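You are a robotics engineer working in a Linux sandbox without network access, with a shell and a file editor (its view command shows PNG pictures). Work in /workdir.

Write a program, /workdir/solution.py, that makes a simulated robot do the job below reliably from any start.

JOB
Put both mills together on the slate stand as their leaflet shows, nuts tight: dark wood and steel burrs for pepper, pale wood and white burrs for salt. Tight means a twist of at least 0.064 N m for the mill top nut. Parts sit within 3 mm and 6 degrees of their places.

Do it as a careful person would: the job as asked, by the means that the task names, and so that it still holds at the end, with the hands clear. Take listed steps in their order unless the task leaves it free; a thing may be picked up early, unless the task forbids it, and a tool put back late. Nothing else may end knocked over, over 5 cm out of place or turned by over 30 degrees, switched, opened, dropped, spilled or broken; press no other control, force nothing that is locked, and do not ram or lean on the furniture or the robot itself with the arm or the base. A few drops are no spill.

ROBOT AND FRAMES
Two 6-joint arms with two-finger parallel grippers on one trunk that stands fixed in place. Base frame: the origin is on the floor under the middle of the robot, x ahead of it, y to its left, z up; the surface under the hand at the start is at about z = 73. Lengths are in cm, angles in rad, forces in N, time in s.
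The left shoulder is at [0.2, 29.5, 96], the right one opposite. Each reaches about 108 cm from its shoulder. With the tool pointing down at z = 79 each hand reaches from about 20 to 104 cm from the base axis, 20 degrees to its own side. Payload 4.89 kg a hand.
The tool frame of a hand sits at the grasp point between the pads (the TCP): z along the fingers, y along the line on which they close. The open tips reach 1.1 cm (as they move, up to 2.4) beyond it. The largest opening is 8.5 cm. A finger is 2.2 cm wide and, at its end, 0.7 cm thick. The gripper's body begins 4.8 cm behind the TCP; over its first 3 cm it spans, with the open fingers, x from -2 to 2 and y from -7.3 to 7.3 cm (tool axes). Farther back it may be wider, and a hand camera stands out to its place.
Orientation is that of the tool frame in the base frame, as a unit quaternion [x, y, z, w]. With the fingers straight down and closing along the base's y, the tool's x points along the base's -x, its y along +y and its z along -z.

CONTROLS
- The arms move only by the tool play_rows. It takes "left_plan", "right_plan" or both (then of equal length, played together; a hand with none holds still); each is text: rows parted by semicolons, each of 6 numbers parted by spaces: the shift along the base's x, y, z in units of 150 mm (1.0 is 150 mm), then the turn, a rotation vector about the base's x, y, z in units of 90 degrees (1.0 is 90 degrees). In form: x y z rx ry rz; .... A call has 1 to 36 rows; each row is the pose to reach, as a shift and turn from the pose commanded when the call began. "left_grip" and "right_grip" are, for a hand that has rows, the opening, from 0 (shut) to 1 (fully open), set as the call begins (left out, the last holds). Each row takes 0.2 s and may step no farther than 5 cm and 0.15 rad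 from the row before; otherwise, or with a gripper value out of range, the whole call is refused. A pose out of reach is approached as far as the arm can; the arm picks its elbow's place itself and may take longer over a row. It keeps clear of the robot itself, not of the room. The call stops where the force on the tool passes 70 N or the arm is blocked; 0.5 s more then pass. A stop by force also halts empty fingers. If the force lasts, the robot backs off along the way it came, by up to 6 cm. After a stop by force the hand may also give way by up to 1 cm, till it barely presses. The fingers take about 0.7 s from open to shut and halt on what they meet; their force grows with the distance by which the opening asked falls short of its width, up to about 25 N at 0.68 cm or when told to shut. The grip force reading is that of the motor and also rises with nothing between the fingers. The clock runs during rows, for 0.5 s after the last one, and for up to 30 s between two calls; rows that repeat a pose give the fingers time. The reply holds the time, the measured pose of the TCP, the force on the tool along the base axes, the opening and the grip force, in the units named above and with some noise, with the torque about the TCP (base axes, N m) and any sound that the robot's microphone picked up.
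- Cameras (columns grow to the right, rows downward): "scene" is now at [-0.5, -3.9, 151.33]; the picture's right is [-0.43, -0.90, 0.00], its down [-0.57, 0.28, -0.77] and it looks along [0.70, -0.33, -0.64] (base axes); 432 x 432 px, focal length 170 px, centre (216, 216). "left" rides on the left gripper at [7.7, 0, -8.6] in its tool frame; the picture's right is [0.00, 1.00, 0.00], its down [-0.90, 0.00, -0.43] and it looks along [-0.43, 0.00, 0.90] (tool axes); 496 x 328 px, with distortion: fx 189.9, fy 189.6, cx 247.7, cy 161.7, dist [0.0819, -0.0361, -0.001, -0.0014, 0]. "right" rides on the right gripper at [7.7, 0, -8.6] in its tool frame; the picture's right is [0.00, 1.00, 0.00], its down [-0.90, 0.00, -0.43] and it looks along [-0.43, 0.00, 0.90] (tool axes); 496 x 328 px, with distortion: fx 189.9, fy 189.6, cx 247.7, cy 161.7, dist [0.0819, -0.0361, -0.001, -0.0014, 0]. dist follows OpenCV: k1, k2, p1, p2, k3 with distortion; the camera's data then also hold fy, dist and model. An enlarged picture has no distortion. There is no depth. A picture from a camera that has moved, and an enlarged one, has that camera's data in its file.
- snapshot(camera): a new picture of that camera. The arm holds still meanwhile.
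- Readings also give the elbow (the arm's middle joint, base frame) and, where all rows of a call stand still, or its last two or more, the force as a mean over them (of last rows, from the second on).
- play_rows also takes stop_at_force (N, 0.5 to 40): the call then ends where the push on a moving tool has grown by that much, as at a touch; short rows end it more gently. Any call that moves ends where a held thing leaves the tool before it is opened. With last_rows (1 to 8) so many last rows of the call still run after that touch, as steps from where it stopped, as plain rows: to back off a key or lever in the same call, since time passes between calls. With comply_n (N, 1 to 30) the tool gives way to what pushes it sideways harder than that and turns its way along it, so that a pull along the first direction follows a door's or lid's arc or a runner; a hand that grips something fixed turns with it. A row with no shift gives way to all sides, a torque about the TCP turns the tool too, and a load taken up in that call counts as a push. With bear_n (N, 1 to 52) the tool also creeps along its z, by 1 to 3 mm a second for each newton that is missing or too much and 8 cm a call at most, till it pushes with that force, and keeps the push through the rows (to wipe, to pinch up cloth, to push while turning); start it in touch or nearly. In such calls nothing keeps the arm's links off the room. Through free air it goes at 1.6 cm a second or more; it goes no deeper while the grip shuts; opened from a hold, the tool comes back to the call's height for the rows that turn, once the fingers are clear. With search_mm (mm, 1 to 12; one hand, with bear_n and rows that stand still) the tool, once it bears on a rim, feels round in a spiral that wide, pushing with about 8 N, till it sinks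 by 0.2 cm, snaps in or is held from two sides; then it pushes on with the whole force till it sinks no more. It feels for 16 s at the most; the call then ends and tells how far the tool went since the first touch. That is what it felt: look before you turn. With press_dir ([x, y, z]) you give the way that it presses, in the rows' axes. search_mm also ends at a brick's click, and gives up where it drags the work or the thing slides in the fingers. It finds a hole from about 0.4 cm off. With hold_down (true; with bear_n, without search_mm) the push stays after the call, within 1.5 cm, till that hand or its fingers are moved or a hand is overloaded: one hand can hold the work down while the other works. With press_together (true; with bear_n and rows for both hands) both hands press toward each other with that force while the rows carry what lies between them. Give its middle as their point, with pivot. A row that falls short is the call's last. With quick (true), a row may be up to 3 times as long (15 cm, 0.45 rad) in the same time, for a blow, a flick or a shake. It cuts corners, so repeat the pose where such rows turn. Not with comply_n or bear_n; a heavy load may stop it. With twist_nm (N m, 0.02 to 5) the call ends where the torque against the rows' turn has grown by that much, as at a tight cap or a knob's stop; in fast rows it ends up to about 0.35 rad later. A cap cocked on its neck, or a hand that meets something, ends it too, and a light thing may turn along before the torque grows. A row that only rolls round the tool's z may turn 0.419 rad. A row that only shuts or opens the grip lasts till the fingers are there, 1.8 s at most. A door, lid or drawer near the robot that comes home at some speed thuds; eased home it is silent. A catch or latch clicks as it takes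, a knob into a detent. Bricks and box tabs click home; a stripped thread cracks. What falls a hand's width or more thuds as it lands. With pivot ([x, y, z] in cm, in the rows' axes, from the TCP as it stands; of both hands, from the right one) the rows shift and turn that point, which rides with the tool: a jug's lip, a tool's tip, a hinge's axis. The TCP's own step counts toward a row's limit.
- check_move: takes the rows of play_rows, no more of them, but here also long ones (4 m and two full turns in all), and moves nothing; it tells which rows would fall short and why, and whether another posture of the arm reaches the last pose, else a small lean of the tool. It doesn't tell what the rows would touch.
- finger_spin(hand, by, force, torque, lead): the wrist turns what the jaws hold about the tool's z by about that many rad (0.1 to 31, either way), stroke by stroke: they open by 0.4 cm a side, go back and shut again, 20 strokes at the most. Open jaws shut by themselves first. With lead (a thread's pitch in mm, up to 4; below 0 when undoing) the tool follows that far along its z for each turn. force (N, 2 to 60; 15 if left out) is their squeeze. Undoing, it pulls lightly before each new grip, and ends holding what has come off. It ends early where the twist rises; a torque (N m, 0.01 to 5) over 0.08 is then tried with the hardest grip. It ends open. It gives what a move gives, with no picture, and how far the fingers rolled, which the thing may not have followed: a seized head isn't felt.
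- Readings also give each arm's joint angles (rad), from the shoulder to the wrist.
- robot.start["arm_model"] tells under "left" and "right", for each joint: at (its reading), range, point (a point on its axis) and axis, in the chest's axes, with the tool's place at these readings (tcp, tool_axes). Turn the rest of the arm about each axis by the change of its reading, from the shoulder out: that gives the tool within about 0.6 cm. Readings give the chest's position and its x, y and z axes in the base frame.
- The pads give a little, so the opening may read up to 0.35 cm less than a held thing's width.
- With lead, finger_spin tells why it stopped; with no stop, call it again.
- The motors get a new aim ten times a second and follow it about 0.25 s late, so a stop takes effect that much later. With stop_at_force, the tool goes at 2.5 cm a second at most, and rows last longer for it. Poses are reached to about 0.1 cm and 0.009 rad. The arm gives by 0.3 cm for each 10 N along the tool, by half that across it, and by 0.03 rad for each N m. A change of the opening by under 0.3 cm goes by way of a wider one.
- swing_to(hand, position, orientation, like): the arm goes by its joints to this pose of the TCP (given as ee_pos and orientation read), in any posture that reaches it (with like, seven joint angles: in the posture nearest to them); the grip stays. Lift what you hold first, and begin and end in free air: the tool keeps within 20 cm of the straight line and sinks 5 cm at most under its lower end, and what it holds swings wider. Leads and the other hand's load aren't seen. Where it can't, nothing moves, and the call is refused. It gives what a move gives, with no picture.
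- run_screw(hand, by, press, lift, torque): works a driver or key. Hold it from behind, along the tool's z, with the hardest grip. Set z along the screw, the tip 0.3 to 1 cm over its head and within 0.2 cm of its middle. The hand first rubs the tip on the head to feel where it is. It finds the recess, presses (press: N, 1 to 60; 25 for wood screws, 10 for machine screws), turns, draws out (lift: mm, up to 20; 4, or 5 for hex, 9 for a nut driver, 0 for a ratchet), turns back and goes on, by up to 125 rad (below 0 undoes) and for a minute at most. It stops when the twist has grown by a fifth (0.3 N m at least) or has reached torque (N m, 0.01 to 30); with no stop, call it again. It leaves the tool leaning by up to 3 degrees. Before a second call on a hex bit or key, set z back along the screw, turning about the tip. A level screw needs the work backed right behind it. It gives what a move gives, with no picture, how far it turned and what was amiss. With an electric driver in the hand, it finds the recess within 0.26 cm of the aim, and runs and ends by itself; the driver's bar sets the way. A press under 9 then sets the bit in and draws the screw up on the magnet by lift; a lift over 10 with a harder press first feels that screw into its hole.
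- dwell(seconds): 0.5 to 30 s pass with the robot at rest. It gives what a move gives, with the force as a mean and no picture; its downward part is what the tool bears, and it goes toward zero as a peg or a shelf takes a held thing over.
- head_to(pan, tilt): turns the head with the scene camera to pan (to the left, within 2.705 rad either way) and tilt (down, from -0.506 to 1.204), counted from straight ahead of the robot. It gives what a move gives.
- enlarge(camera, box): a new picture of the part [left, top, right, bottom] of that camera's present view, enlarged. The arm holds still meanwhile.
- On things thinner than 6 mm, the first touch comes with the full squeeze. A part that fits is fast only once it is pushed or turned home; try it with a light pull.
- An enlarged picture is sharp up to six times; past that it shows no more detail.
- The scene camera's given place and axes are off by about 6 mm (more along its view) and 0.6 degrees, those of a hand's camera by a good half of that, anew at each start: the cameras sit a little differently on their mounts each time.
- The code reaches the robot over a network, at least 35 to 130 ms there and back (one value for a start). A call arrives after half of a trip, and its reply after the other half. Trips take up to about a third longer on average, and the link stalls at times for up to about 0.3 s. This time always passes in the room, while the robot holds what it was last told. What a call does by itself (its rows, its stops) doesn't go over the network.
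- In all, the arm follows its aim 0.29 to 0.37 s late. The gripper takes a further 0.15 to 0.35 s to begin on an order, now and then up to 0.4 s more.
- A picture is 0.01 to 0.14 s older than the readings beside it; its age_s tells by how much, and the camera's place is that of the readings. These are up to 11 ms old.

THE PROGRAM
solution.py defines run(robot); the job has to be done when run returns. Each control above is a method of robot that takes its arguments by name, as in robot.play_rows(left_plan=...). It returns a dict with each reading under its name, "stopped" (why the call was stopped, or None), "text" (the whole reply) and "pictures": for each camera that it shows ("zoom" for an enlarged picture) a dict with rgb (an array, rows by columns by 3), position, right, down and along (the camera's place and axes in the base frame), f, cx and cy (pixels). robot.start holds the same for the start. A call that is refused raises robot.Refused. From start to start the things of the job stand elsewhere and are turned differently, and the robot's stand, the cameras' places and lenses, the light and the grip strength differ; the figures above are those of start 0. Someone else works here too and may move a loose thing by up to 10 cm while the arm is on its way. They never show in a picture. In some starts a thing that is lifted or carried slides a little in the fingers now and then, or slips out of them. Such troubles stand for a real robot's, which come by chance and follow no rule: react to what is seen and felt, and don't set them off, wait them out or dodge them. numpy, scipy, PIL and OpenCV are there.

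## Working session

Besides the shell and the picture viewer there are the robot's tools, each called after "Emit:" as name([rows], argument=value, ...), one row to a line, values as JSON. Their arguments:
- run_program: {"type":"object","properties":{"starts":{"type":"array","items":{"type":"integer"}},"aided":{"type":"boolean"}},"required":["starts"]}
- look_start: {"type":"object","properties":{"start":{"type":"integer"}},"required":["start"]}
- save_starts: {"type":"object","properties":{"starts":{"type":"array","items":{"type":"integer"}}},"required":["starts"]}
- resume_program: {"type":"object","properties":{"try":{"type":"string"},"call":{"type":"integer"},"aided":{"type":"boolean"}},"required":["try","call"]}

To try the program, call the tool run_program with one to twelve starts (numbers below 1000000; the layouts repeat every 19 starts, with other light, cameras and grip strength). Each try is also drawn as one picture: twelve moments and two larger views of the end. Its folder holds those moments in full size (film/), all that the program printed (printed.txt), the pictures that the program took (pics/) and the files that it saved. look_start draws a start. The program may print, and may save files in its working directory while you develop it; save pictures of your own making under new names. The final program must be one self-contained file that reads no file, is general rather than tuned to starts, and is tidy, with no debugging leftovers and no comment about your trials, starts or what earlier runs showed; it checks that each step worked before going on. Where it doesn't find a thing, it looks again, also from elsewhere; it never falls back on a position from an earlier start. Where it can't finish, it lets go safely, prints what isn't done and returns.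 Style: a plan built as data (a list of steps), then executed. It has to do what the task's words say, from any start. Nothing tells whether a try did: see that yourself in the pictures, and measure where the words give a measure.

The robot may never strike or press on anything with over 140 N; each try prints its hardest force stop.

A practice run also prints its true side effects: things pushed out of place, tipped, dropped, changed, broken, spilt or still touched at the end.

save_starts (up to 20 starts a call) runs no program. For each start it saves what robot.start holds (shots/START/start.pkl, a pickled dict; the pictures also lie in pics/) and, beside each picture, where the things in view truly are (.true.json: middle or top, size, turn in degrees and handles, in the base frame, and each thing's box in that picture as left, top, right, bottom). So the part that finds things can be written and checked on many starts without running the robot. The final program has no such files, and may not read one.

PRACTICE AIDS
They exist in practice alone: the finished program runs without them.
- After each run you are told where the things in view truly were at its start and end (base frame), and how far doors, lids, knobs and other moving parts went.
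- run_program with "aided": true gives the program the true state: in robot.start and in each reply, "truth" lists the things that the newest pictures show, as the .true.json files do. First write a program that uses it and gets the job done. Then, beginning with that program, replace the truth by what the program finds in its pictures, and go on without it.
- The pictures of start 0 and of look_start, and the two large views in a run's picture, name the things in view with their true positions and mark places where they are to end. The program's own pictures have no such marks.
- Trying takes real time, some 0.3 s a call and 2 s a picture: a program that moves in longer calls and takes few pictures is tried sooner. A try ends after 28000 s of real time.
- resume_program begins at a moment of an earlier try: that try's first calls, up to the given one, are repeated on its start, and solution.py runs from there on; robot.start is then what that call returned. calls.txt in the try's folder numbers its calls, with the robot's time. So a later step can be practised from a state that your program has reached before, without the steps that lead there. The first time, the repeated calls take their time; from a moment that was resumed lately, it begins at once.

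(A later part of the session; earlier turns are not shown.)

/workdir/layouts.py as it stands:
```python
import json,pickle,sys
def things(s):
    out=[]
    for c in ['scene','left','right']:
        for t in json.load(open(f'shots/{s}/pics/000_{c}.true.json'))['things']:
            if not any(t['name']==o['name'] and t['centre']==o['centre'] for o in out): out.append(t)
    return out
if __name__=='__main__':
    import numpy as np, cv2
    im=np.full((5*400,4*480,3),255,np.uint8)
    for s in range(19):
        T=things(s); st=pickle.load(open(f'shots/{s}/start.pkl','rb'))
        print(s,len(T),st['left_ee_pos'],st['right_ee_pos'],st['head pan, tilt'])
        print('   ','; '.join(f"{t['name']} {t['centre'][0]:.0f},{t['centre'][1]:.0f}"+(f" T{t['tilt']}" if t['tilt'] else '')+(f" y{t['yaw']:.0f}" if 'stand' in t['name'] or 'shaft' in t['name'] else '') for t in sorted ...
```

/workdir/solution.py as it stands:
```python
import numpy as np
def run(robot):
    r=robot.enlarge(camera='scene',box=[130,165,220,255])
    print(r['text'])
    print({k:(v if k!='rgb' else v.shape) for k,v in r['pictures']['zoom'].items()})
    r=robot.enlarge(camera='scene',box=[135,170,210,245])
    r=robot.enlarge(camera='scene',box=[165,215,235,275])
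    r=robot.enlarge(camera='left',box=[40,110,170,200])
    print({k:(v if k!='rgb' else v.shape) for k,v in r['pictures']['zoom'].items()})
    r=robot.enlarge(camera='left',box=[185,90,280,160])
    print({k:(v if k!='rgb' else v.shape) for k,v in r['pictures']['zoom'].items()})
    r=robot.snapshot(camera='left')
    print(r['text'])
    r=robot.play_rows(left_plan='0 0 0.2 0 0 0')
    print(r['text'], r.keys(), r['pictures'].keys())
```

View /tmp/a.png

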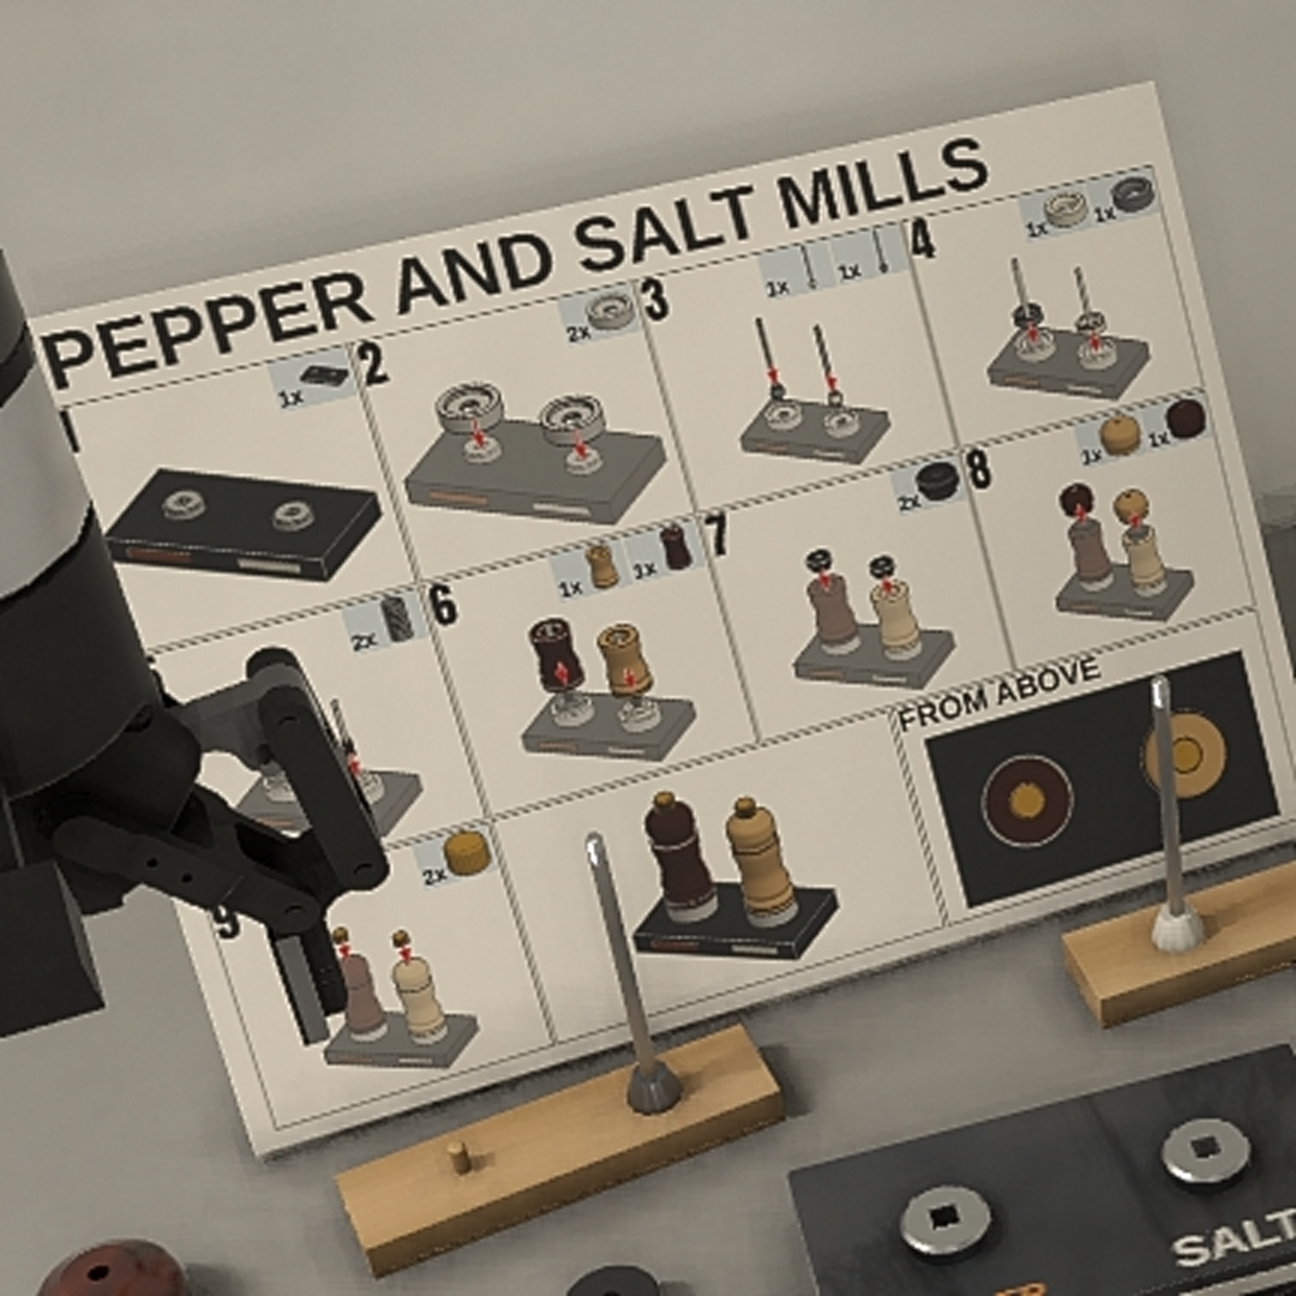

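View /workdir/runs/003_start0/film.png

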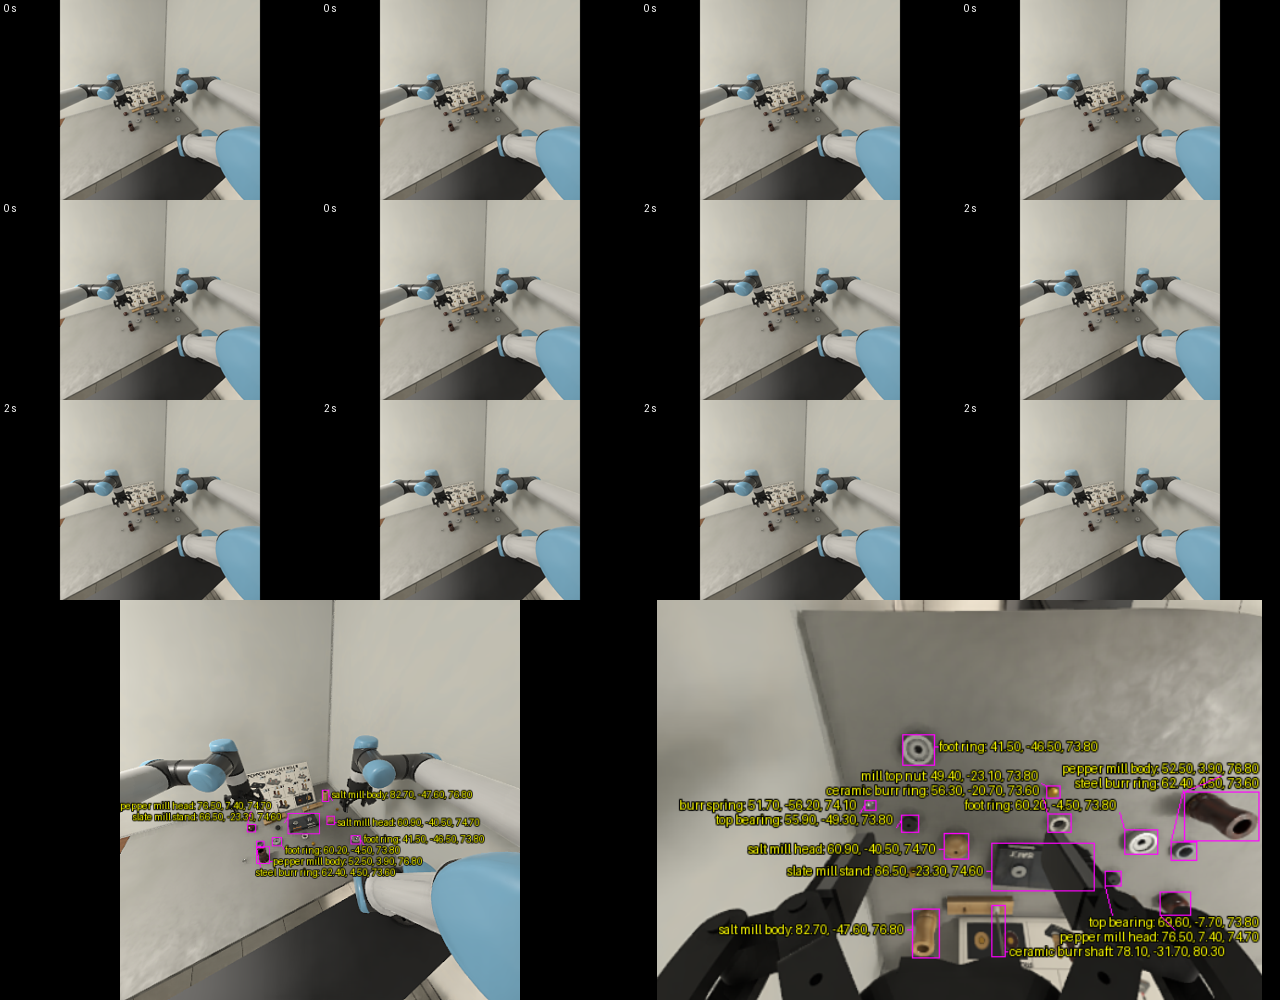

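```bash
cd /workdir; cat > mont.py <<'E'
import sys,cv2,numpy as np,glob
def mont(files,out,cols=3,scale=1.0,label=True):
    ims=[]
    for f in files:
        im=cv2.imread(f) if isinstance(f,str) else f.copy()
        if scale!=1: im=cv2.resize(im,None,fx=scale,fy=scale,interpolation=cv2.INTER_CUBIC if scale>1 else cv2.INTER_AREA)
        if label and isinstance(f,str): cv2.putText(im,f.split('/')[-1][:-4],(3,13),0,0.45,(0,255,255),1)
        ims.append(im)
    h=max(i.shape[0] for i in ims); w=max(i.shape[1] for i in ims)
    rows=(len(ims)+cols-1)//cols
    o=np.zeros((rows*h,cols*w,3),np.uint8)
    for k,i in enumerate(ims): o[k//cols*h:k//cols*h+i.shape[0],k%cols*w:k%cols*w+i.shape[1]]=i
    cv2.imwrite(out,o)
if __name__=='__main__':
    mont(sys.argv[4:],sys.argv[1],int(sys.argv[2]),float(sys.argv[3]))
E
python3 mont.py /tmp/a.png 2 1.5 runs/003_start0/pics/00[3456]*.png
```

```text
(no output)
```

View /tmp/a.png

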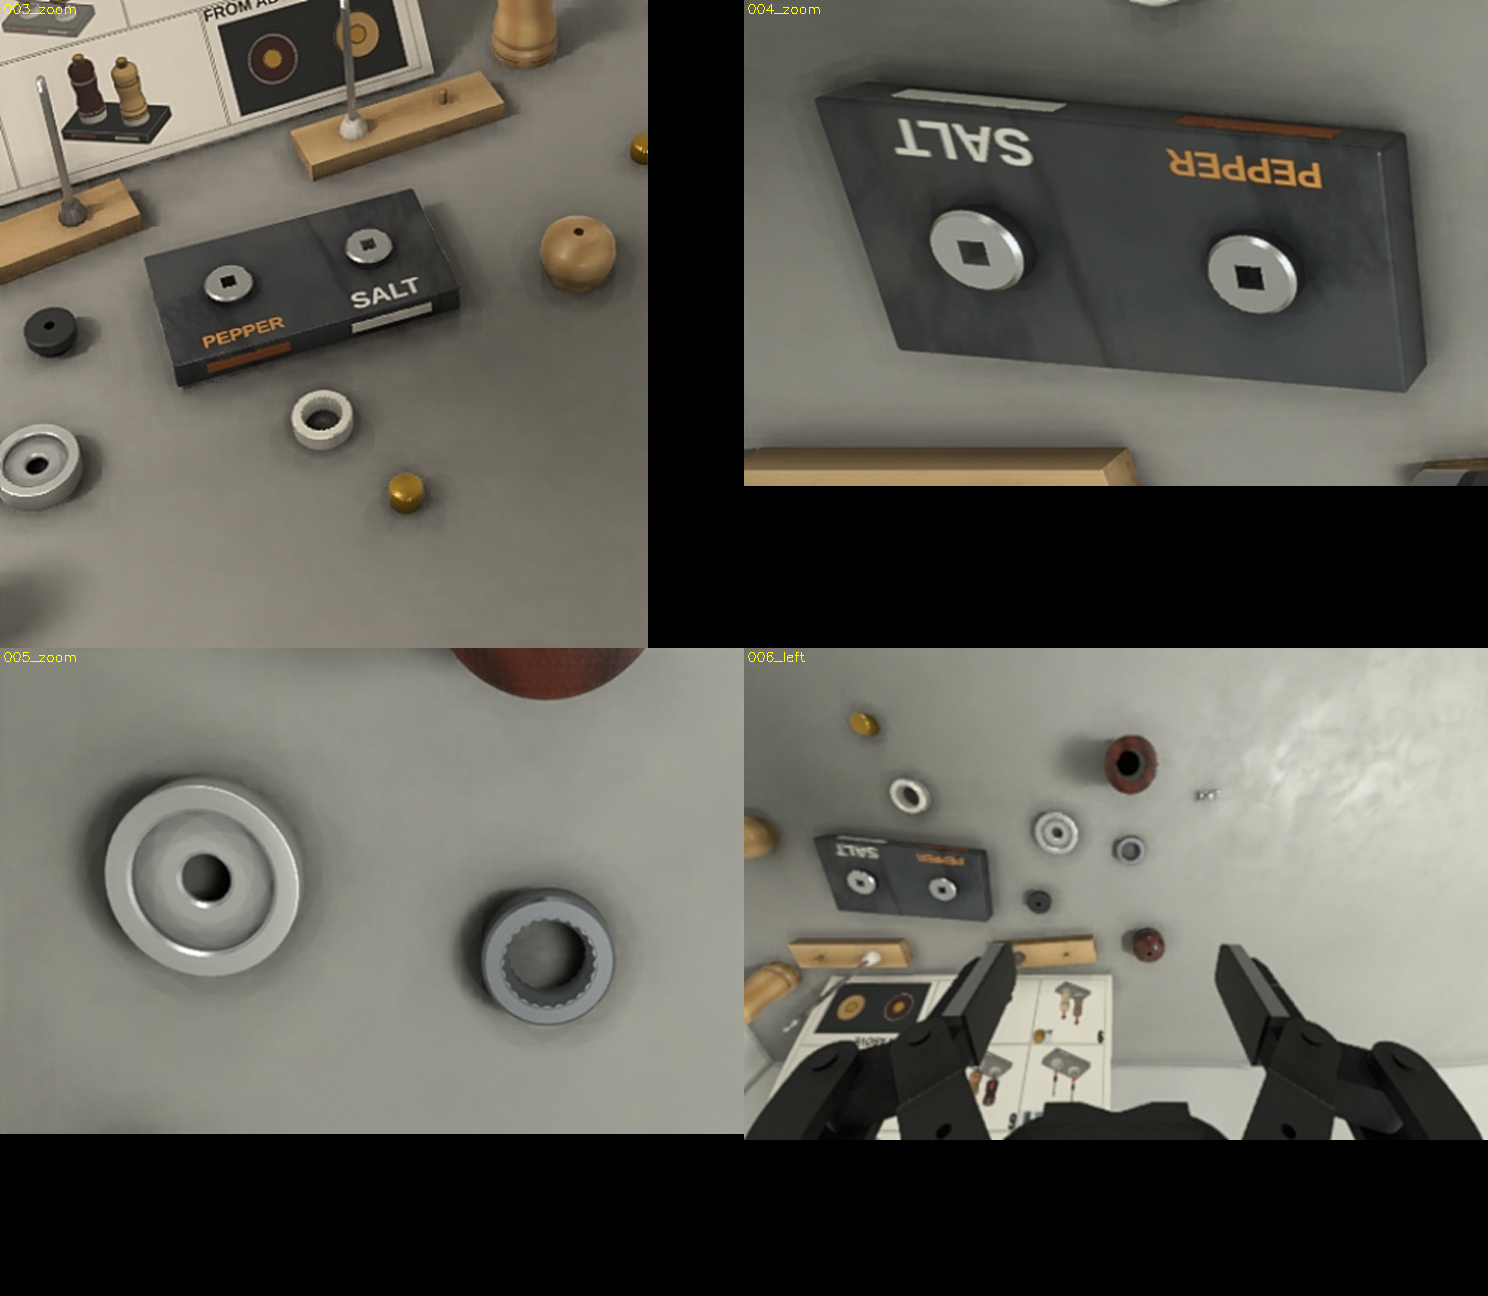

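```bash
cd /workdir; python3 - <<'E'
import pickle,cv2
from mont import mont
ims=[]
for s in range(19):
    st=pickle.load(open(f'shots/{s}/start.pkl','rb'))
    im=st['pictures']['left']['rgb'][:,:,::-1].copy(); cv2.putText(im,str(s),(3,15),0,0.6,(0,255,255),2); ims.append(im)
    p=st['pictures']; print(s,p['left']['f'],p['left']['cx'],p['left']['cy'],p['left'].get('dist'),p['right']['f'],p['scene']['f'],p['scene']['position'],p['scene']['rgb'].shape,p['left']['rgb'].shape, p['scene'].get('dist'))
mont(ims,'/tmp/a.png',4,1.0)
ims=[]
for s in range(19):
    st=pickle.load(open(f'shots/{s}/start.pkl','rb'))
    im=st['pictures']['scene']['rgb'][:,:,::-1].copy(); cv2.putText(im,str(s),(3,15),0,0.6,(0,255,255),2); ims.append(im)
mont(ims,'/tmp/b.png',5,0.9)
E
```

```text
0 189.9 247.7 161.7 [ 0.0819 -0.0361 -0.001  -0.0014  0.    ] 189.9 170.2 [ -0.5   -3.9  151.33] (432, 432, 3) (328, 496, 3) None
1 189.9 247.7 161.7 [ 0.0819 -0.0361 -0.001  -0.0014  0.    ] 189.9 161.8 [ -0.16  -2.93 151.22] (432, 432, 3) (328, 496, 3) None
2 189.9 247.7 161.7 [ 0.0819 -0.0361 -0.001  -0.0014  0.    ] 189.9 196.5 [ -1.04  -2.57 149.65] (432, 432, 3) (328, 496, 3) None
3 189.9 247.7 161.7 [ 0.0819 -0.0361 -0.001  -0.0014  0.    ] 189.9 175.0 [-7.0000e-02 -2.6800e+00  1.5124e+02] (432, 432, 3) (328, 496, 3) None
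4 189.9 247.7 161.7 [ 0.0819 -0.0361 -0.001  -0.0014  0.    ] 189.9 167.1 [ -0.74  -3.57 150.65] (432, 432, 3) (328, 496, 3) None
5 189.9 247.7 161.7 [ 0.0819 -0.0361 -0.001  -0.0014  0.    ] 189.9 215.6 [ -1.26  -2.15 149.2 ] (432, 432, 3) (328, 496, 3) None
6 189.9 247.7 161.7 [ 0.0819 -0.0361 -0.001  -0.0014  0.    ] 189.9 207.8 [ -0.26  -1.96 150.52] (432, 432, 3) (328, 496, 3) None
7 189.9 247.7 161.7 [ 0.0819 -0.0361 -0.001  -0.0014  0.    ] 189.9 206.1 [ -1.64  -4.04 149.72] (432, 432, 3) (328, 496, 3) None
8 189.9 247.7 161.7 [ 0.0819 -0.0361 -0.001  -0.0014  0.    ] 189.9 210.0 [ -0.89  -2.71 149.9 ] (432, 432, 3) (328, 496, 3) None
9 189.9 247.7 161.7 [ 0.0819 -0.0361 -0.001  -0.0014  0.    ] 189.9 172.4 [ -0.19  -3.23 151.38] (432, 432, 3) (328, 496, 3) None
10 189.9 247.7 161.7 [ 0.0819 -0.0361 -0.001  -0.0014  0.    ] 189.9 176.2 [ -1.14  -3.41 149.95] (432, 432, 3) (328, 496, 3) None
11 189.9 247.7 161.7 [ 0.0819 -0.0361 -0.001  -0.0014  0.    ] 189.9 178.1 [ -1.31  -1.96 149.09] (432, 432, 3) (328, 496, 3) None
12 189.9 247.7 161.7 [ 0.0819 -0.0361 -0.001  -0.0014  0.    ] 189.9 179.7 [ -1.13  -1.61 149.2 ] (432, 432, 3) (328, 496, 3) None
13 189.9 247.7 161.7 [ 0.0819 -0.0361 -0.001  -0.0014  0.    ] 189.9 181.3 [ -1.02  -2.72 149.72] (432, 432, 3) (328, 496, 3) None
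14 189.9 247.7 161.7 [ 0.0819 -0.0361 -0.001  -0.0014  0.    ] 189.9 192.9 [ -0.43  -2.17 150.34] (432, 432, 3) (328, 496, 3) None
15 189.9 247.7 161.7 [ 0.0819 -0.0361 -0.001  -0.0014  0.    ] 189.9 208.1 [ -1.    -2.44 149.62] (432, 432, 3) (328, 496, 3) None
16 189.9 247.7 161.7 [ 0.0819 -0.0361 -0.001  -0.0014  0.    ] 189.9 186.6 [ -1.36  -3.56 149.74] (432, 432, 3) (328, 496, 3) None
17 189.9 247.7 161.7 [ 0.0819 -0.0361 -0.001  -0.0014  0.    ] 189.9 173.4 [ -0.81  -3.28 150.33] (432, 432, 3) (328, 496, 3) None
18 189.9 247.7 161.7 [ 0.0819 -0.0361 -0.001  -0.0014  0.    ] 189.9 215.0 [ -1.65  -4.09 149.75] (432, 432, 3) (328, 496, 3) None
```

View /tmp/a.png

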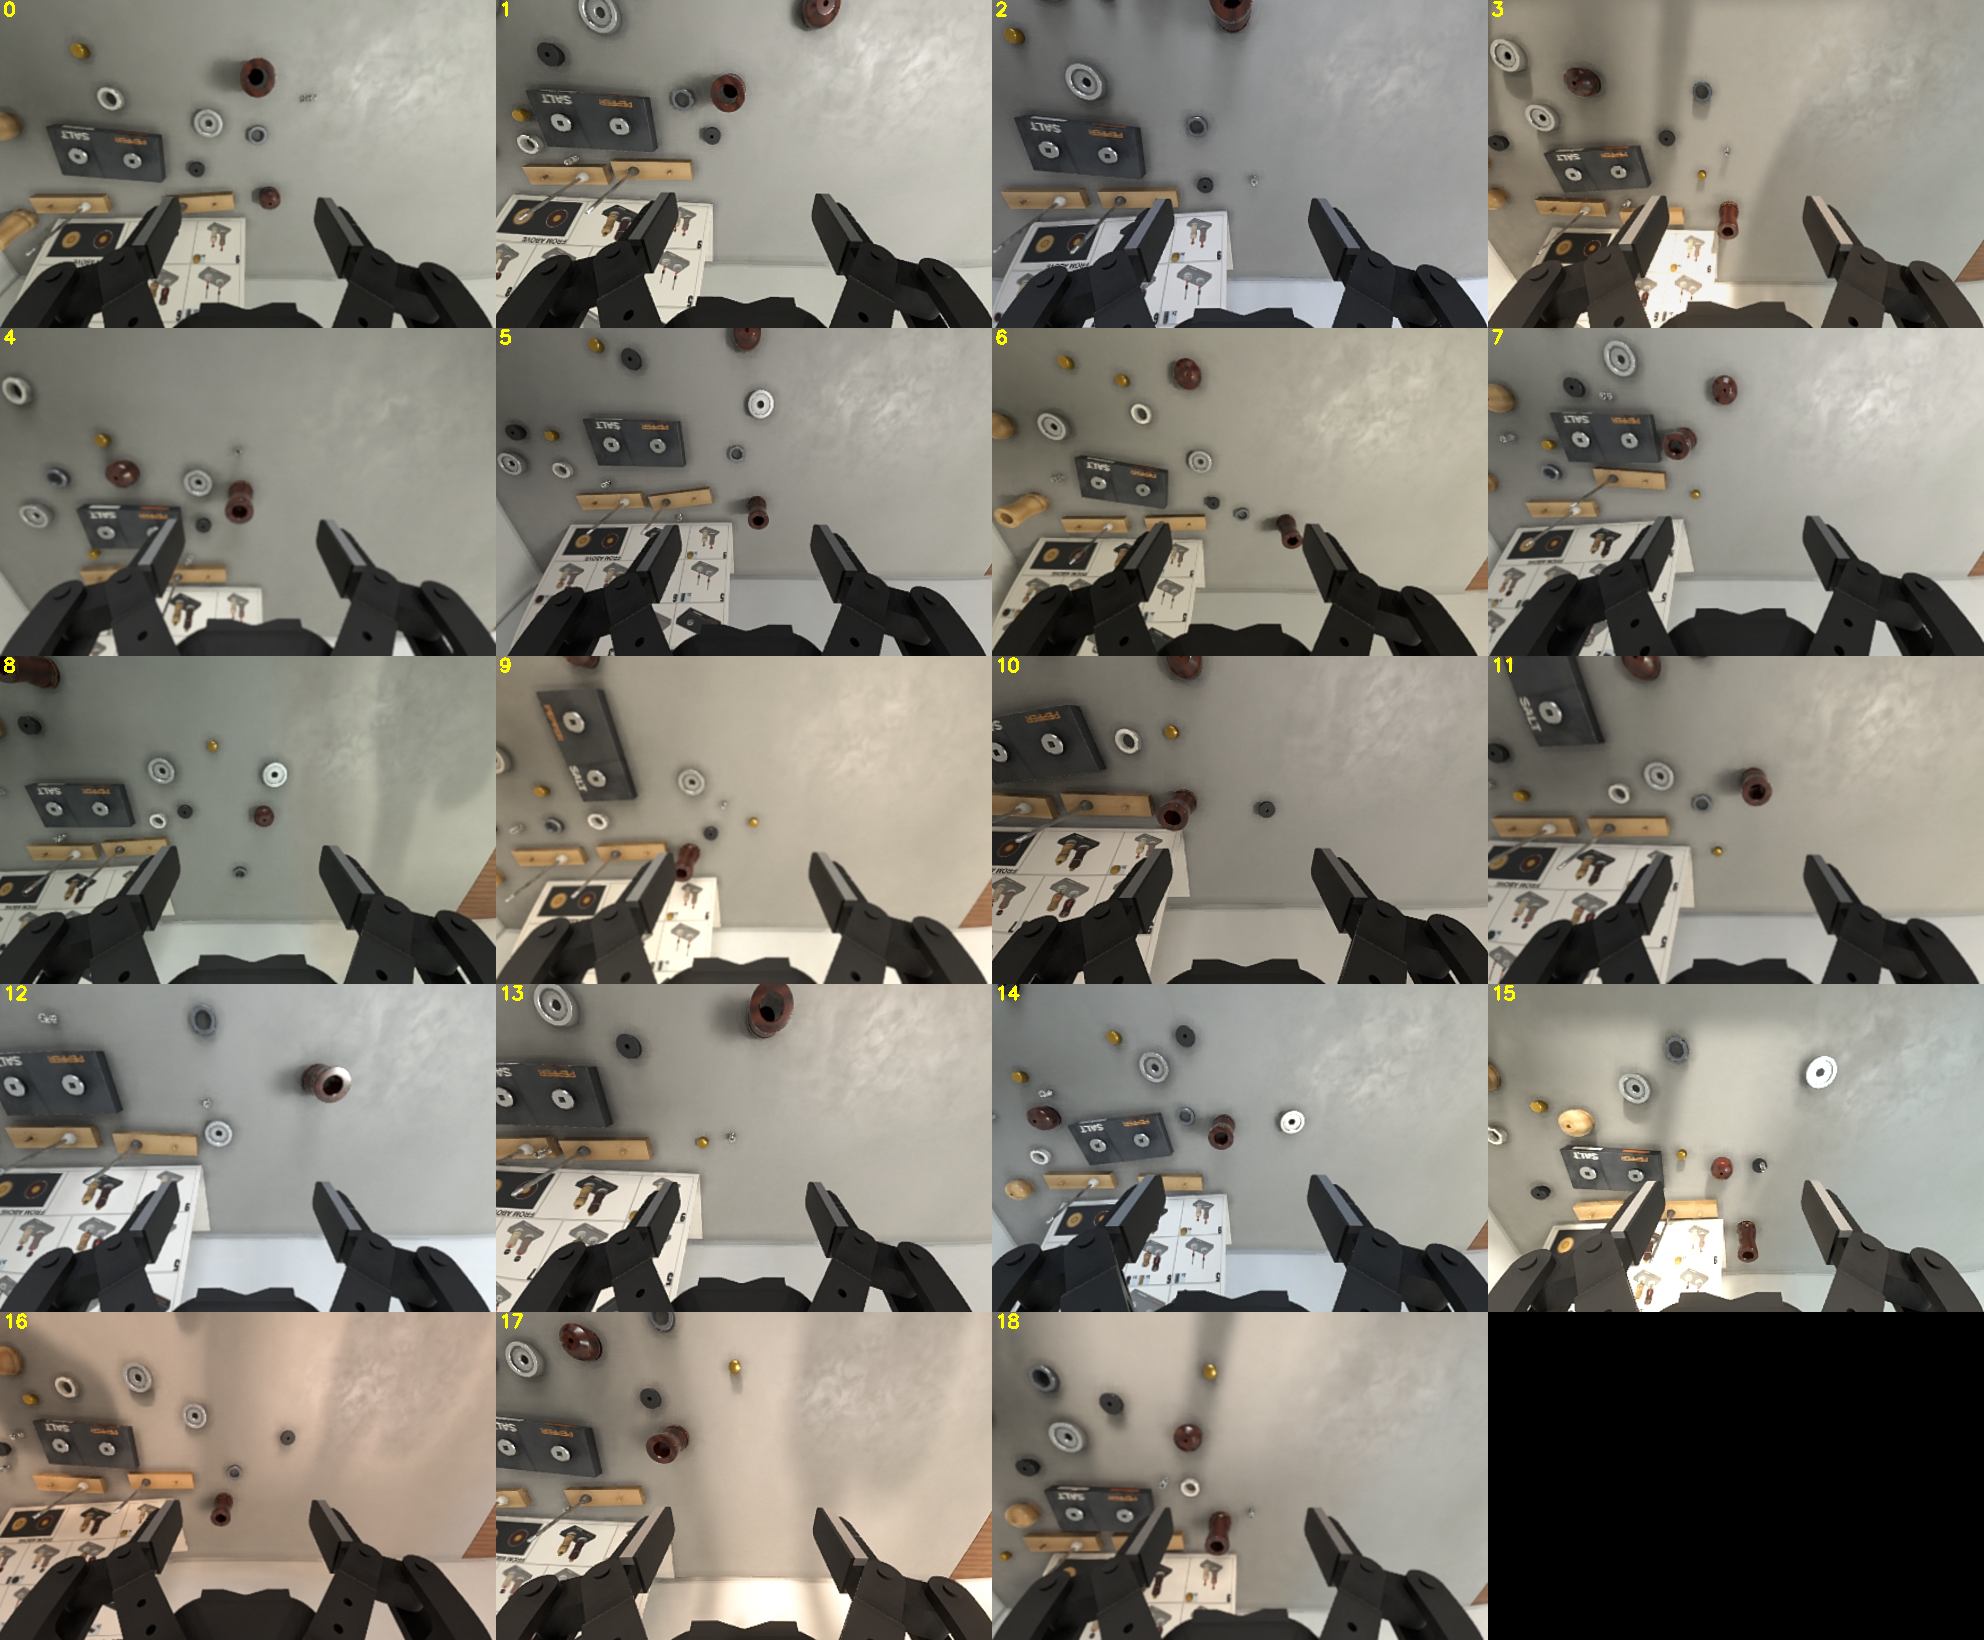

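View /tmp/b.png

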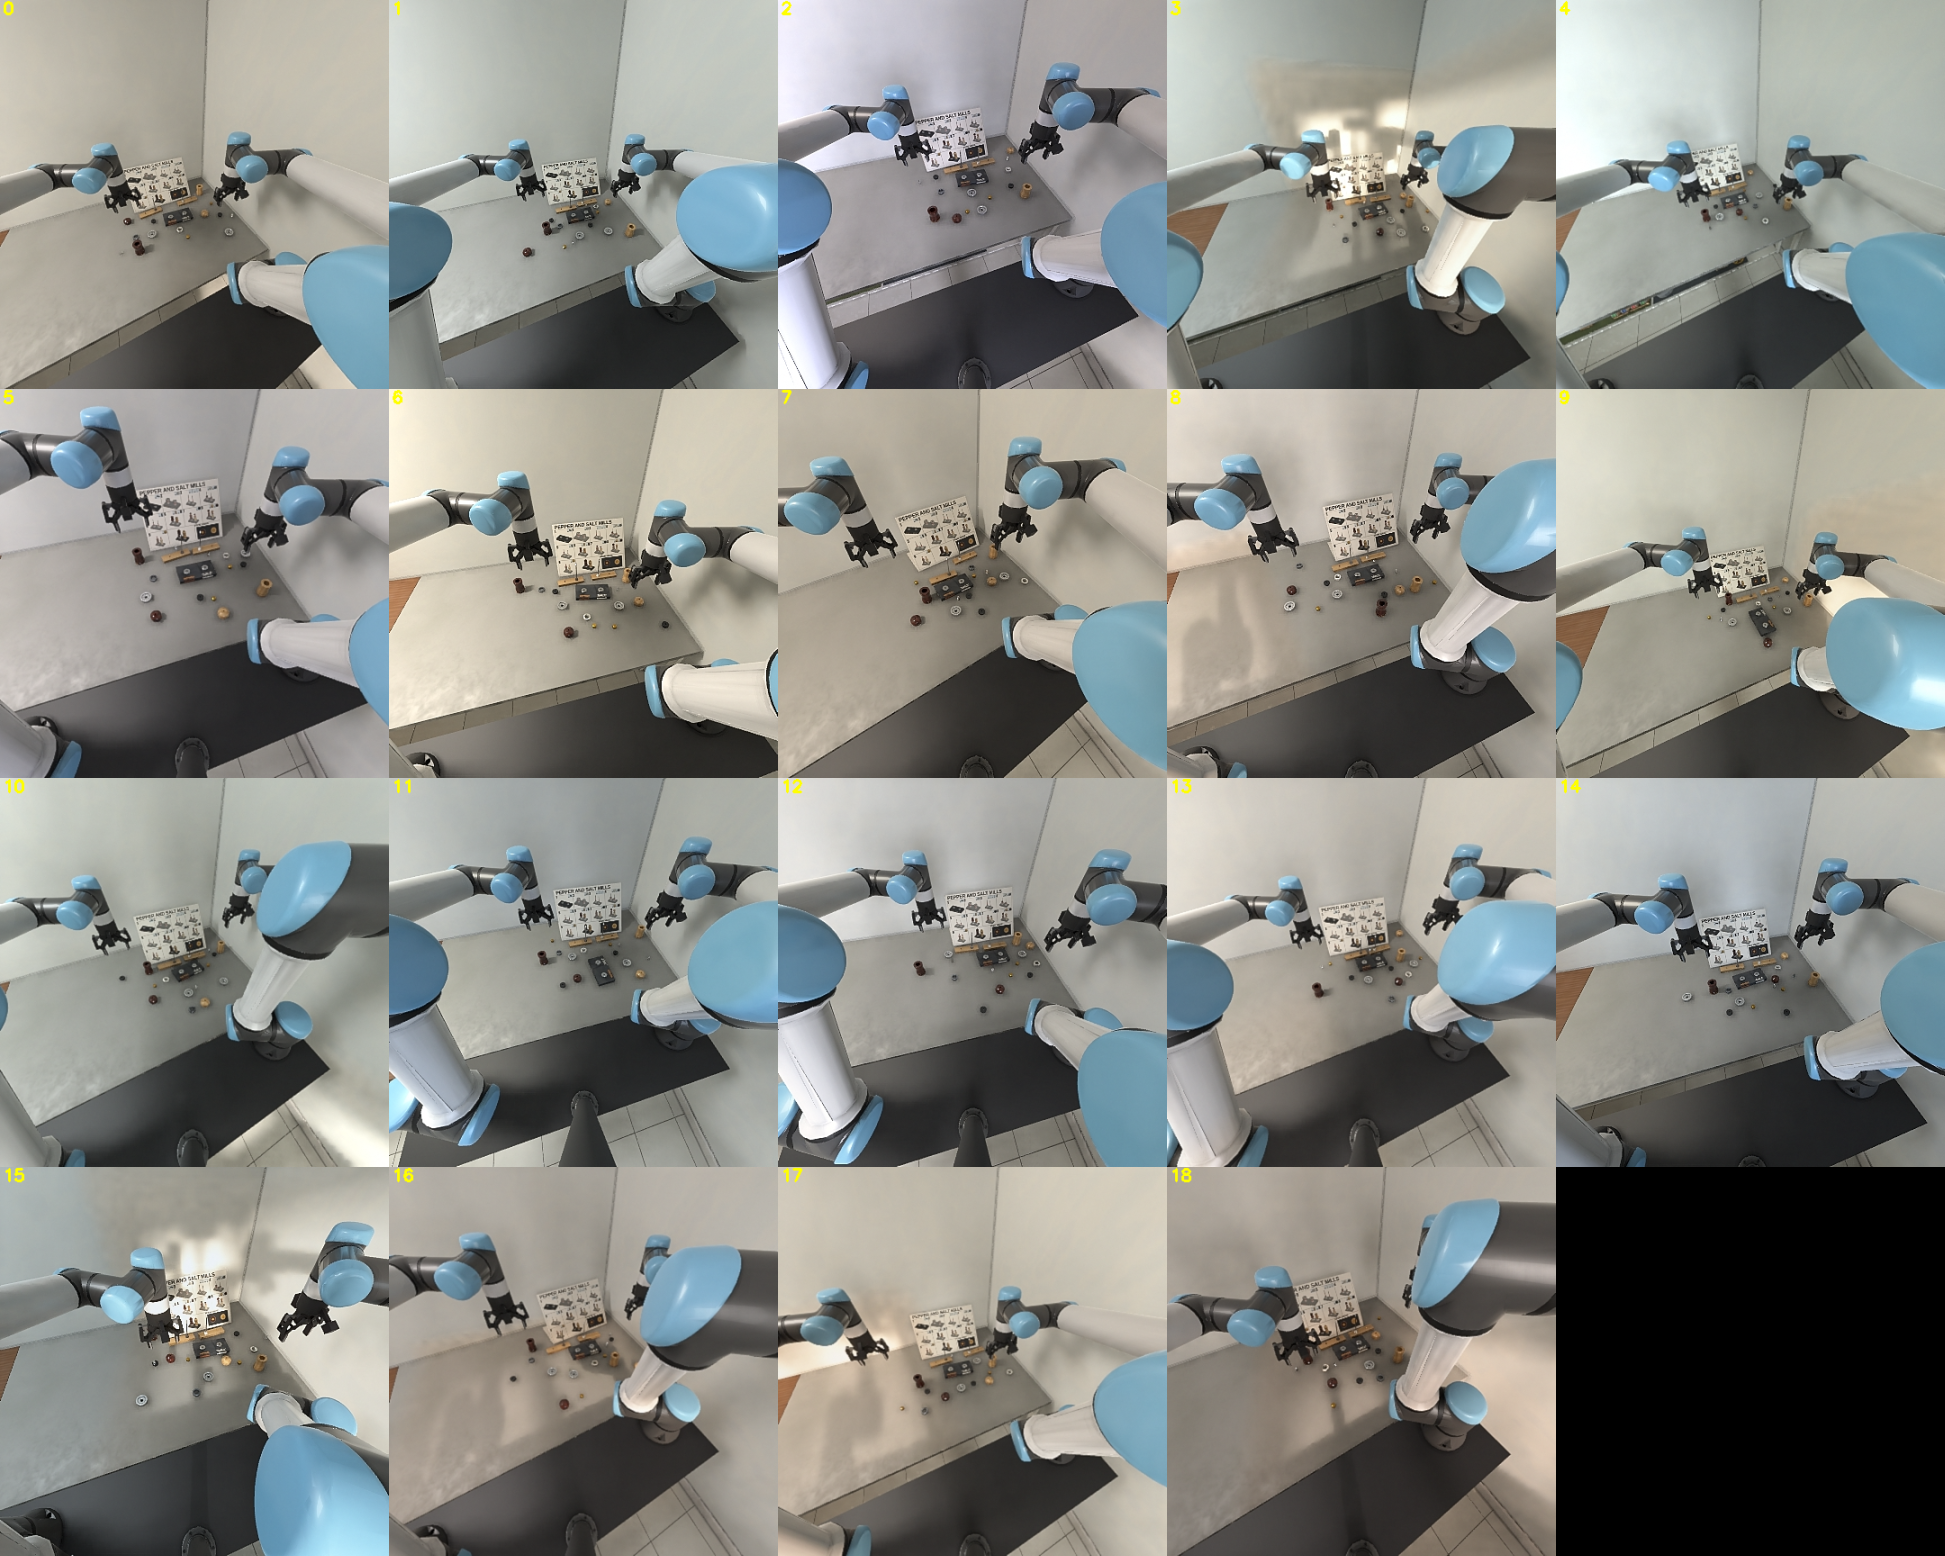

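```bash
cd /workdir; python3 - <<'E'
from layouts import things
for s in range(19):
    for t in things(s):
        if abs(t['foot_top_z'][0]-73)>0.05 and 'shaft' not in t['name'] or t['tilt'] or ('shaft' in t['name'] and abs(t['foot_top_z'][0]-73.6)>0.05): print(s,t)
print({(t['name'],tuple(t['size'])) for s in range(19) for t in things(s)})
E
cat > lib0.py <<'E'
import numpy as np, cv2, pickle
from scipy.spatial.transform import Rotation as Rot
DOWN=np.diag([-1.,1.,-1.])
def rz(a): return Rot.from_euler('z',a).as_matrix()
def ry(a): return Rot.from_euler('y',a).as_matrix()
def rx(a): return Rot.from_euler('x',a).as_matrix()
CAM_P=np.array([7.7,0,-8.6])
CAM_R=np.array([[0,1,0],[-0.9036,0,-0.4284],[-0.4284,0,0.9036]]).T
class Arm:
    def __init__(s,robot,side):
        s.robot=robot; s.side=side; s.take(robot.start)
    def take(s,r):
        s.r=r; s.p=np.array(r[s.side+'_ee_pos'],float); s.R=Rot.from_quat(r[s.side+'_orientation']).as_matrix()
        s.w=r[s.side+'_width']; s.f=np.array(r[s.side+'_ft_force']); s.m=np.array(r[s.side+'_moment']); return r
    def rows(s,rows,grip=None,**kw):
        a={s.side+'_plan':'; '.join(' '.join(f'{v:.5f}' for v in np.r_[np.array(r[:3])/15,np.array(r[3:])/(np.pi/2)]) for r in rows)}
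        if grip is not None: a[s.side+'_grip']=float(np.clip(grip/8.5,0,1))
        return s.take(s.robot.play_rows(**a,**kw))
    def go(s,p,R=None,step=4.0,grip=None,hold=0,**kw):
        d=np.array(p,float)-s.p; w=Rot.from_matrix((s.R if R is None else R)@s.R.T).as_rotvec()
        n=int(max(1,np.ceil(np.linalg.norm(d)/step),np.ceil(np.linalg.norm(w)/0.13)))
        return s.rows([np.r_[d,w]*min(1,(k+1)/n) for k in range(n+hold)],grip,**kw)
    def exact(s,p,R,n=3,tol=0.025):
        for k in range(n):
            s.go(p,R)
            if np.linalg.norm(s.p-p)<tol: break
    def grip(s,w): return s.rows([np.zeros(6)],w)
    def px(s,X):
        c=(s.R@CAM_R).T@(np.array(X)-s.p-s.R@CAM_P); return np.array([247.7+189.9*c[0]/c[2],161.7+189.6*c[1]/c[2]]),c[2]
    def zoom(s,X,half):
        u,z=s.px(X); h=max(27.4,half*189.9/z); w=h*496/328
        u=np.clip(u,[w,h],[496-w,328-h])
        return s.robot.enlarge(camera=s.side,box=[int(round(v)) for v in (u[0]-w,u[1]-h,u[0]+w,u[1]+h)])['pictures']['zoom']
    def view(s,X,dist,yaw,elev,**kw):
        """camera axis through X, elev above horizontal"""
        R=rz(yaw)@ry(-(np.pi/2-elev-0.4427))@DOWN
        a=(R@CAM_R)[:,2]
        return s.go(np.array(X)-dist*a-R@CAM_P,R,**kw)
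    def log(s,t=''):
        print(t,s.side,s.p,np.round(Rot.from_matrix(s.R@DOWN.T).as_rotvec(),4),'w',s.w,'f',s.f,'m',s.m,'gf',s.r[s.side+'_grip_force'],s.r['stopped'],'t',s.r['t'],flush=True)
E
cat > e1.py <<'E'
def run(robot):
    L=Arm(robot,'left'); Rt=Arm(robot,'right')
    L.go([45,35,105]); Rt.take(L.r)
    d=np.radians
    Rt.view([85,-20,87],38,0,d(35)); Rt.log()
    robot.snapshot(camera='right')
    for y in (-9,-20,-31):
        for z,x in ((78,85),(86,88),(94,91)):
            Rt.zoom([x,y,z],5)
    Rt.go(Rt.p+[0,0,6])
    Rt.view([78.1,-31.7,81],24,0,d(30)); Rt.log()
    Rt.zoom([78.1,-31.7,81],8); Rt.zoom([78.1,-31.7,86],2);Rt.zoom([78.1,-31.7,76],2)
    Rt.zoom([78.1,-36,75],2)
    Rt.zoom([66,-28,76],2)
    # precision test
    p=np.array([55,-30,95.]);R=DOWN
    for q in ([0,0,0],[0,0,0],[0,0,0],[.1,0,0],[.1,0,0],[0,0,0],[0,0,0],[0,.1,0],[0,.1,0],[0,0,0],[0,0,0],[0,0,-3],[0,0,-3],[0,0,-3]):
        Rt.go(p+q,R); Rt.log(str(q))
    for k in range(6):
        Rt.rows([[0,0,-0.5,0,0,0]]); Rt.log('dn')
    for k in range(6):
        Rt.rows([[0.03,0,0,0,0,0]]); Rt.log('x')
    for k in range(6):
        Rt.rows([[-0.03,0,0,0,0,0]]); Rt.log('-x')
    for k in range(6):
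        Rt.rows([[0,0.03,0,0,0,0]]); Rt.log('y')
    for k in range(6):
        Rt.rows([[0,-0.03,0,0,0,0]]); Rt.log('-y')
    print(Rt.r['text'])
E
cat lib0.py e1.py > solution.py
```

```text
0 {'name': 'burr spring', 'centre': [55.8, 13.3, 73.6], 'size': [1.2, 1.1, 2.2], 'yaw': 3.0, 'tilt': 90, 'foot_top_z': [72.8, 74.3]}
13 {'name': 'burr spring', 'centre': [72.6, -34.7, 75.7], 'size': [1.2, 1.1, 2.2], 'yaw': -171.0, 'tilt': 0, 'foot_top_z': [74.6, 76.8]}
15 {'name': 'burr spring', 'centre': [60.5, 0.1, 75.8], 'size': [1.2, 1.1, 2.2], 'yaw': 12.0, 'tilt': 0, 'foot_top_z': [74.7, 76.9]}
{('mill top nut', (2.0, 1.9, 1.6)), ('salt mill head', (4.9, 4.9, 3.4)), ('steel burr ring', (3.6, 3.6, 1.2)), ('pepper mill body', (5.0, 5.0, 7.6)), ('slate mill stand', (18.4, 9.6, 3.2)), ('salt mill body', (5.0, 5.0, 7.6)), ('top bearing', (3.2, 3.2, 1.7)), ('pepper mill head', (4.9, 4.9, 3.4)), ('steel burr shaft', (2.0, 2.0, 13.3)), ('ceramic burr shaft', (2.0, 2.0, 13.3)), ('foot ring', (5.0, 5.0, 1.6)), ('ceramic burr ring', (3.6, 3.6, 1.2)), ('burr spring', (1.2, 1.1, 2.2))}
```

Emit:
run_program(starts=[0], aided=true)

```text
start 0: the program ran to its end; ended at 48 s after 63 calls; force stops 0; side effects: none; picture: runs/004_start0/film.png
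truly, at the start (base frame, cm): slate mill stand middle [66.5, -23.3, 74.6], turned -96.0 degrees; foot ring middle [60.2, -4.5, 73.8], turned -52.0 degrees; steel burr shaft middle [78.4, -11.5, 80.3], turned -85.0 degrees; steel burr ring middle [62.4, 4.5, 73.6], turned -76.0 degrees; burr spring middle [55.8, 13.3, 73.6], turned 3.0 degrees; pepper mill body middle [52.5, 3.9, 76.8], turned 72.0 degrees; top bearing middle [69.6, -7.7, 73.8], turned 70.0 degrees; pepper mill head middle [76.5, 7.4, 74.7], turned -17.0 degrees; foot ring middle [41.5, -46.5, 73.8], turned 132.0 degrees; ceramic burr shaft middle [78.1, -31.7, 80.3], turned -90.0 degrees; ceramic burr ring middle [56.3, -20.7, 73.6], turned -128.0 degrees; burr spring middle [51.7, -56.2, 74.1], turned -77.0 degrees; salt mill body middle [82.7, -47.6, 76.8], turned 177.0 degrees; top bearing middle [55.9, -49.3, 73.8], turned 117.0 degrees; salt mill head middle [60.9, -40.5, 74.7], turned -41.0 degrees; mill top nut middle [49.4, -23.1, 73.8], turned 92.0 degrees
truly, at the end (base frame, cm): slate mill stand middle [66.5, -23.3, 74.6], turned -96.0 degrees; foot ring middle [60.2, -4.5, 73.8], turned -52.0 degrees; steel burr shaft middle [78.4, -11.5, 80.3], turned -85.0 degrees; steel burr ring middle [62.4, 4.5, 73.6], turned -76.0 degrees; burr spring middle [55.8, 13.3, 73.6], turned 3.0 degrees; pepper mill body middle [52.5, 3.9, 76.8], turned 72.0 degrees; top bearing middle [69.6, -7.7, 73.8], turned 70.0 degrees; pepper mill head middle [76.5, 7.4, 74.7], turned -17.0 degrees; foot ring middle [41.5, -46.5, 73.8], turned 132.0 degrees; ceramic burr shaft middle [78.1, -31.7, 80.3], turned -90.0 degrees; ceramic burr ring middle [56.3, -20.7, 73.6], turned -128.0 degrees; burr spring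 middle [51.7, -56.2, 74.1], turned -77.0 degrees; salt mill body middle [82.7, -47.6, 76.8], turned 177.0 degrees; top bearing middle [55.9, -49.3, 73.8], turned 117.0 degrees; salt mill head middle [60.9, -40.5, 74.7], turned -41.0 degrees; mill top nut middle [49.4, -23.1, 73.8], turned 92.0 degrees
004 0.002] w 8.51 f [ 0.6  0.6 -0.4] m [0.02 0.   0.  ] gf 0.0 None t 35.9
-x right [ 55.16 -30.02  89.07] [0.    0.004 0.002] w 8.51 f [-0.2 -0.6  0.4] m [ 0.02 -0.02 -0.02] gf 0.1 None t 36.8
-x right [ 55.01 -30.08  89.05] [0.    0.004 0.002] w 8.51 f [ 0.2 -0.5  0.6] m [0.02 0.   0.01] gf 0.2 None t 37.7
y right [ 55.02 -30.08  89.05] [0.    0.004 0.002] w 8.51 f [-0.7 -0.3 -0.8] m [ 0.   -0.02  0.02] gf 0.0 None t 38.5
y right [ 55.06 -29.99  89.07] [0.    0.004 0.002] w 8.51 f [ 0.  -0.1 -0.1] m [ 0.   -0.03  0.01] gf 0.0 None t 39.4
y right [ 55.06 -30.    89.07] [0.    0.004 0.002] w 8.51 f [-0.5  0.5 -0.4] m [-0.02 -0.05 -0.01] gf 0.1 None t 40.2
y right [ 55.12 -29.9   89.07] [0.    0.004 0.002] w 8.51 f [0.8 0.1 0.1] m [-0.01  0.01  0.  ] gf 0.0 None t 41.1
y right [ 55.12 -29.9   89.07] [0.    0.004 0.002] w 8.51 f [-0.3  0.2  0.3] m [0.   0.01 0.02] gf 0.0 None t 42.0
y right [ 55.12 -29.9   89.07] [0.    0.004 0.002] w 8.51 f [ 0.3  0.7 -1. ] m [0.02 0.02 0.  ] gf 0.0 None t 42.8
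-y right [ 55.12 -29.9   89.07] [0.    0.004 0.002] w 8.51 f [-0.2 -0.8 -0.6] m [0.01 0.01 0.01] gf 0.0 None t 43.7
-y right [ 55.09 -30.    89.06] [0.    0.004 0.002] w 8.51 f [-0.1 -0.3  1.1] m [0.02 0.01 0.01] gf 0.1 None t 44.6
-y right [ 55.09 -29.99  89.06] [0.    0.004 0.002] w 8.51 f [ 0.3 -0.3  0.3] m [-0.04 -0.02 -0.01] gf 0.0 None t 45.4
-y right [ 55.06 -29.98  89.17] [0.    0.004 0.002] w 8.51 f [ 0.3  0.3 -0.1] m [ 0.03 -0.01 -0.02] gf 0.0 None t 46.3
-y right [ 55.16 -30.04  89.15] [0.    0.004 0.002] w 8.51 f [ 0.2  0.4 -0.5] m [-0.01 -0.01  0.04] gf 0.1 None t 47.1
-y right [ 55.13 -30.13  89.16] [0.    0.004 0.002] w 8.51 f [ 0.4 -0.5 -0.3] m [ 0.   -0.01  0.05] gf 0.1 None t 48.0
t: 48.0
left_ee_pos: [45.19, 34.71, 104.9]
left_orientation: [0.0, 1.0, 0.0, 0.0]
left_ft_force: [0.3, -0.6, 0.6]
left_moment: [-0.03, -0.01, 0.04]
left_width: 8.53
left_grip_force: 0.1
left_joint angles: [-0.159, -0.258, 0.0, 2.035, 1.777, 1.571, -0.159]
left_elbow: [-4.3, 39.51, 136.93]
right_ee_pos: [55.13, -30.13, 89.16]
right_orientation: [-0.001, 1.0, 0.0, -0.002]
right_ft_force: [0.4, -0.5, -0.3]
right_moment: [0.0, -0.01, 0.05]
right_width: 8.51
right_grip_force: 0.1
right_joint angles: [-0.031, 0.19, 0.0, 2.049, 2.238, 1.571, -0.031]
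right_elbow: [13.97, -41.53, 138.01]
right joints allow a turn about the tool's z of: [2.967, -2.967]
chest position: [0.02, 0.01, 96.01]
chest axes: [[1.0, 0.0, 0.0], [0.0, 1.0, 0.0], [0.0, 0.0, 1.0]]
head pan, tilt: [-0.449, 0.689]
```

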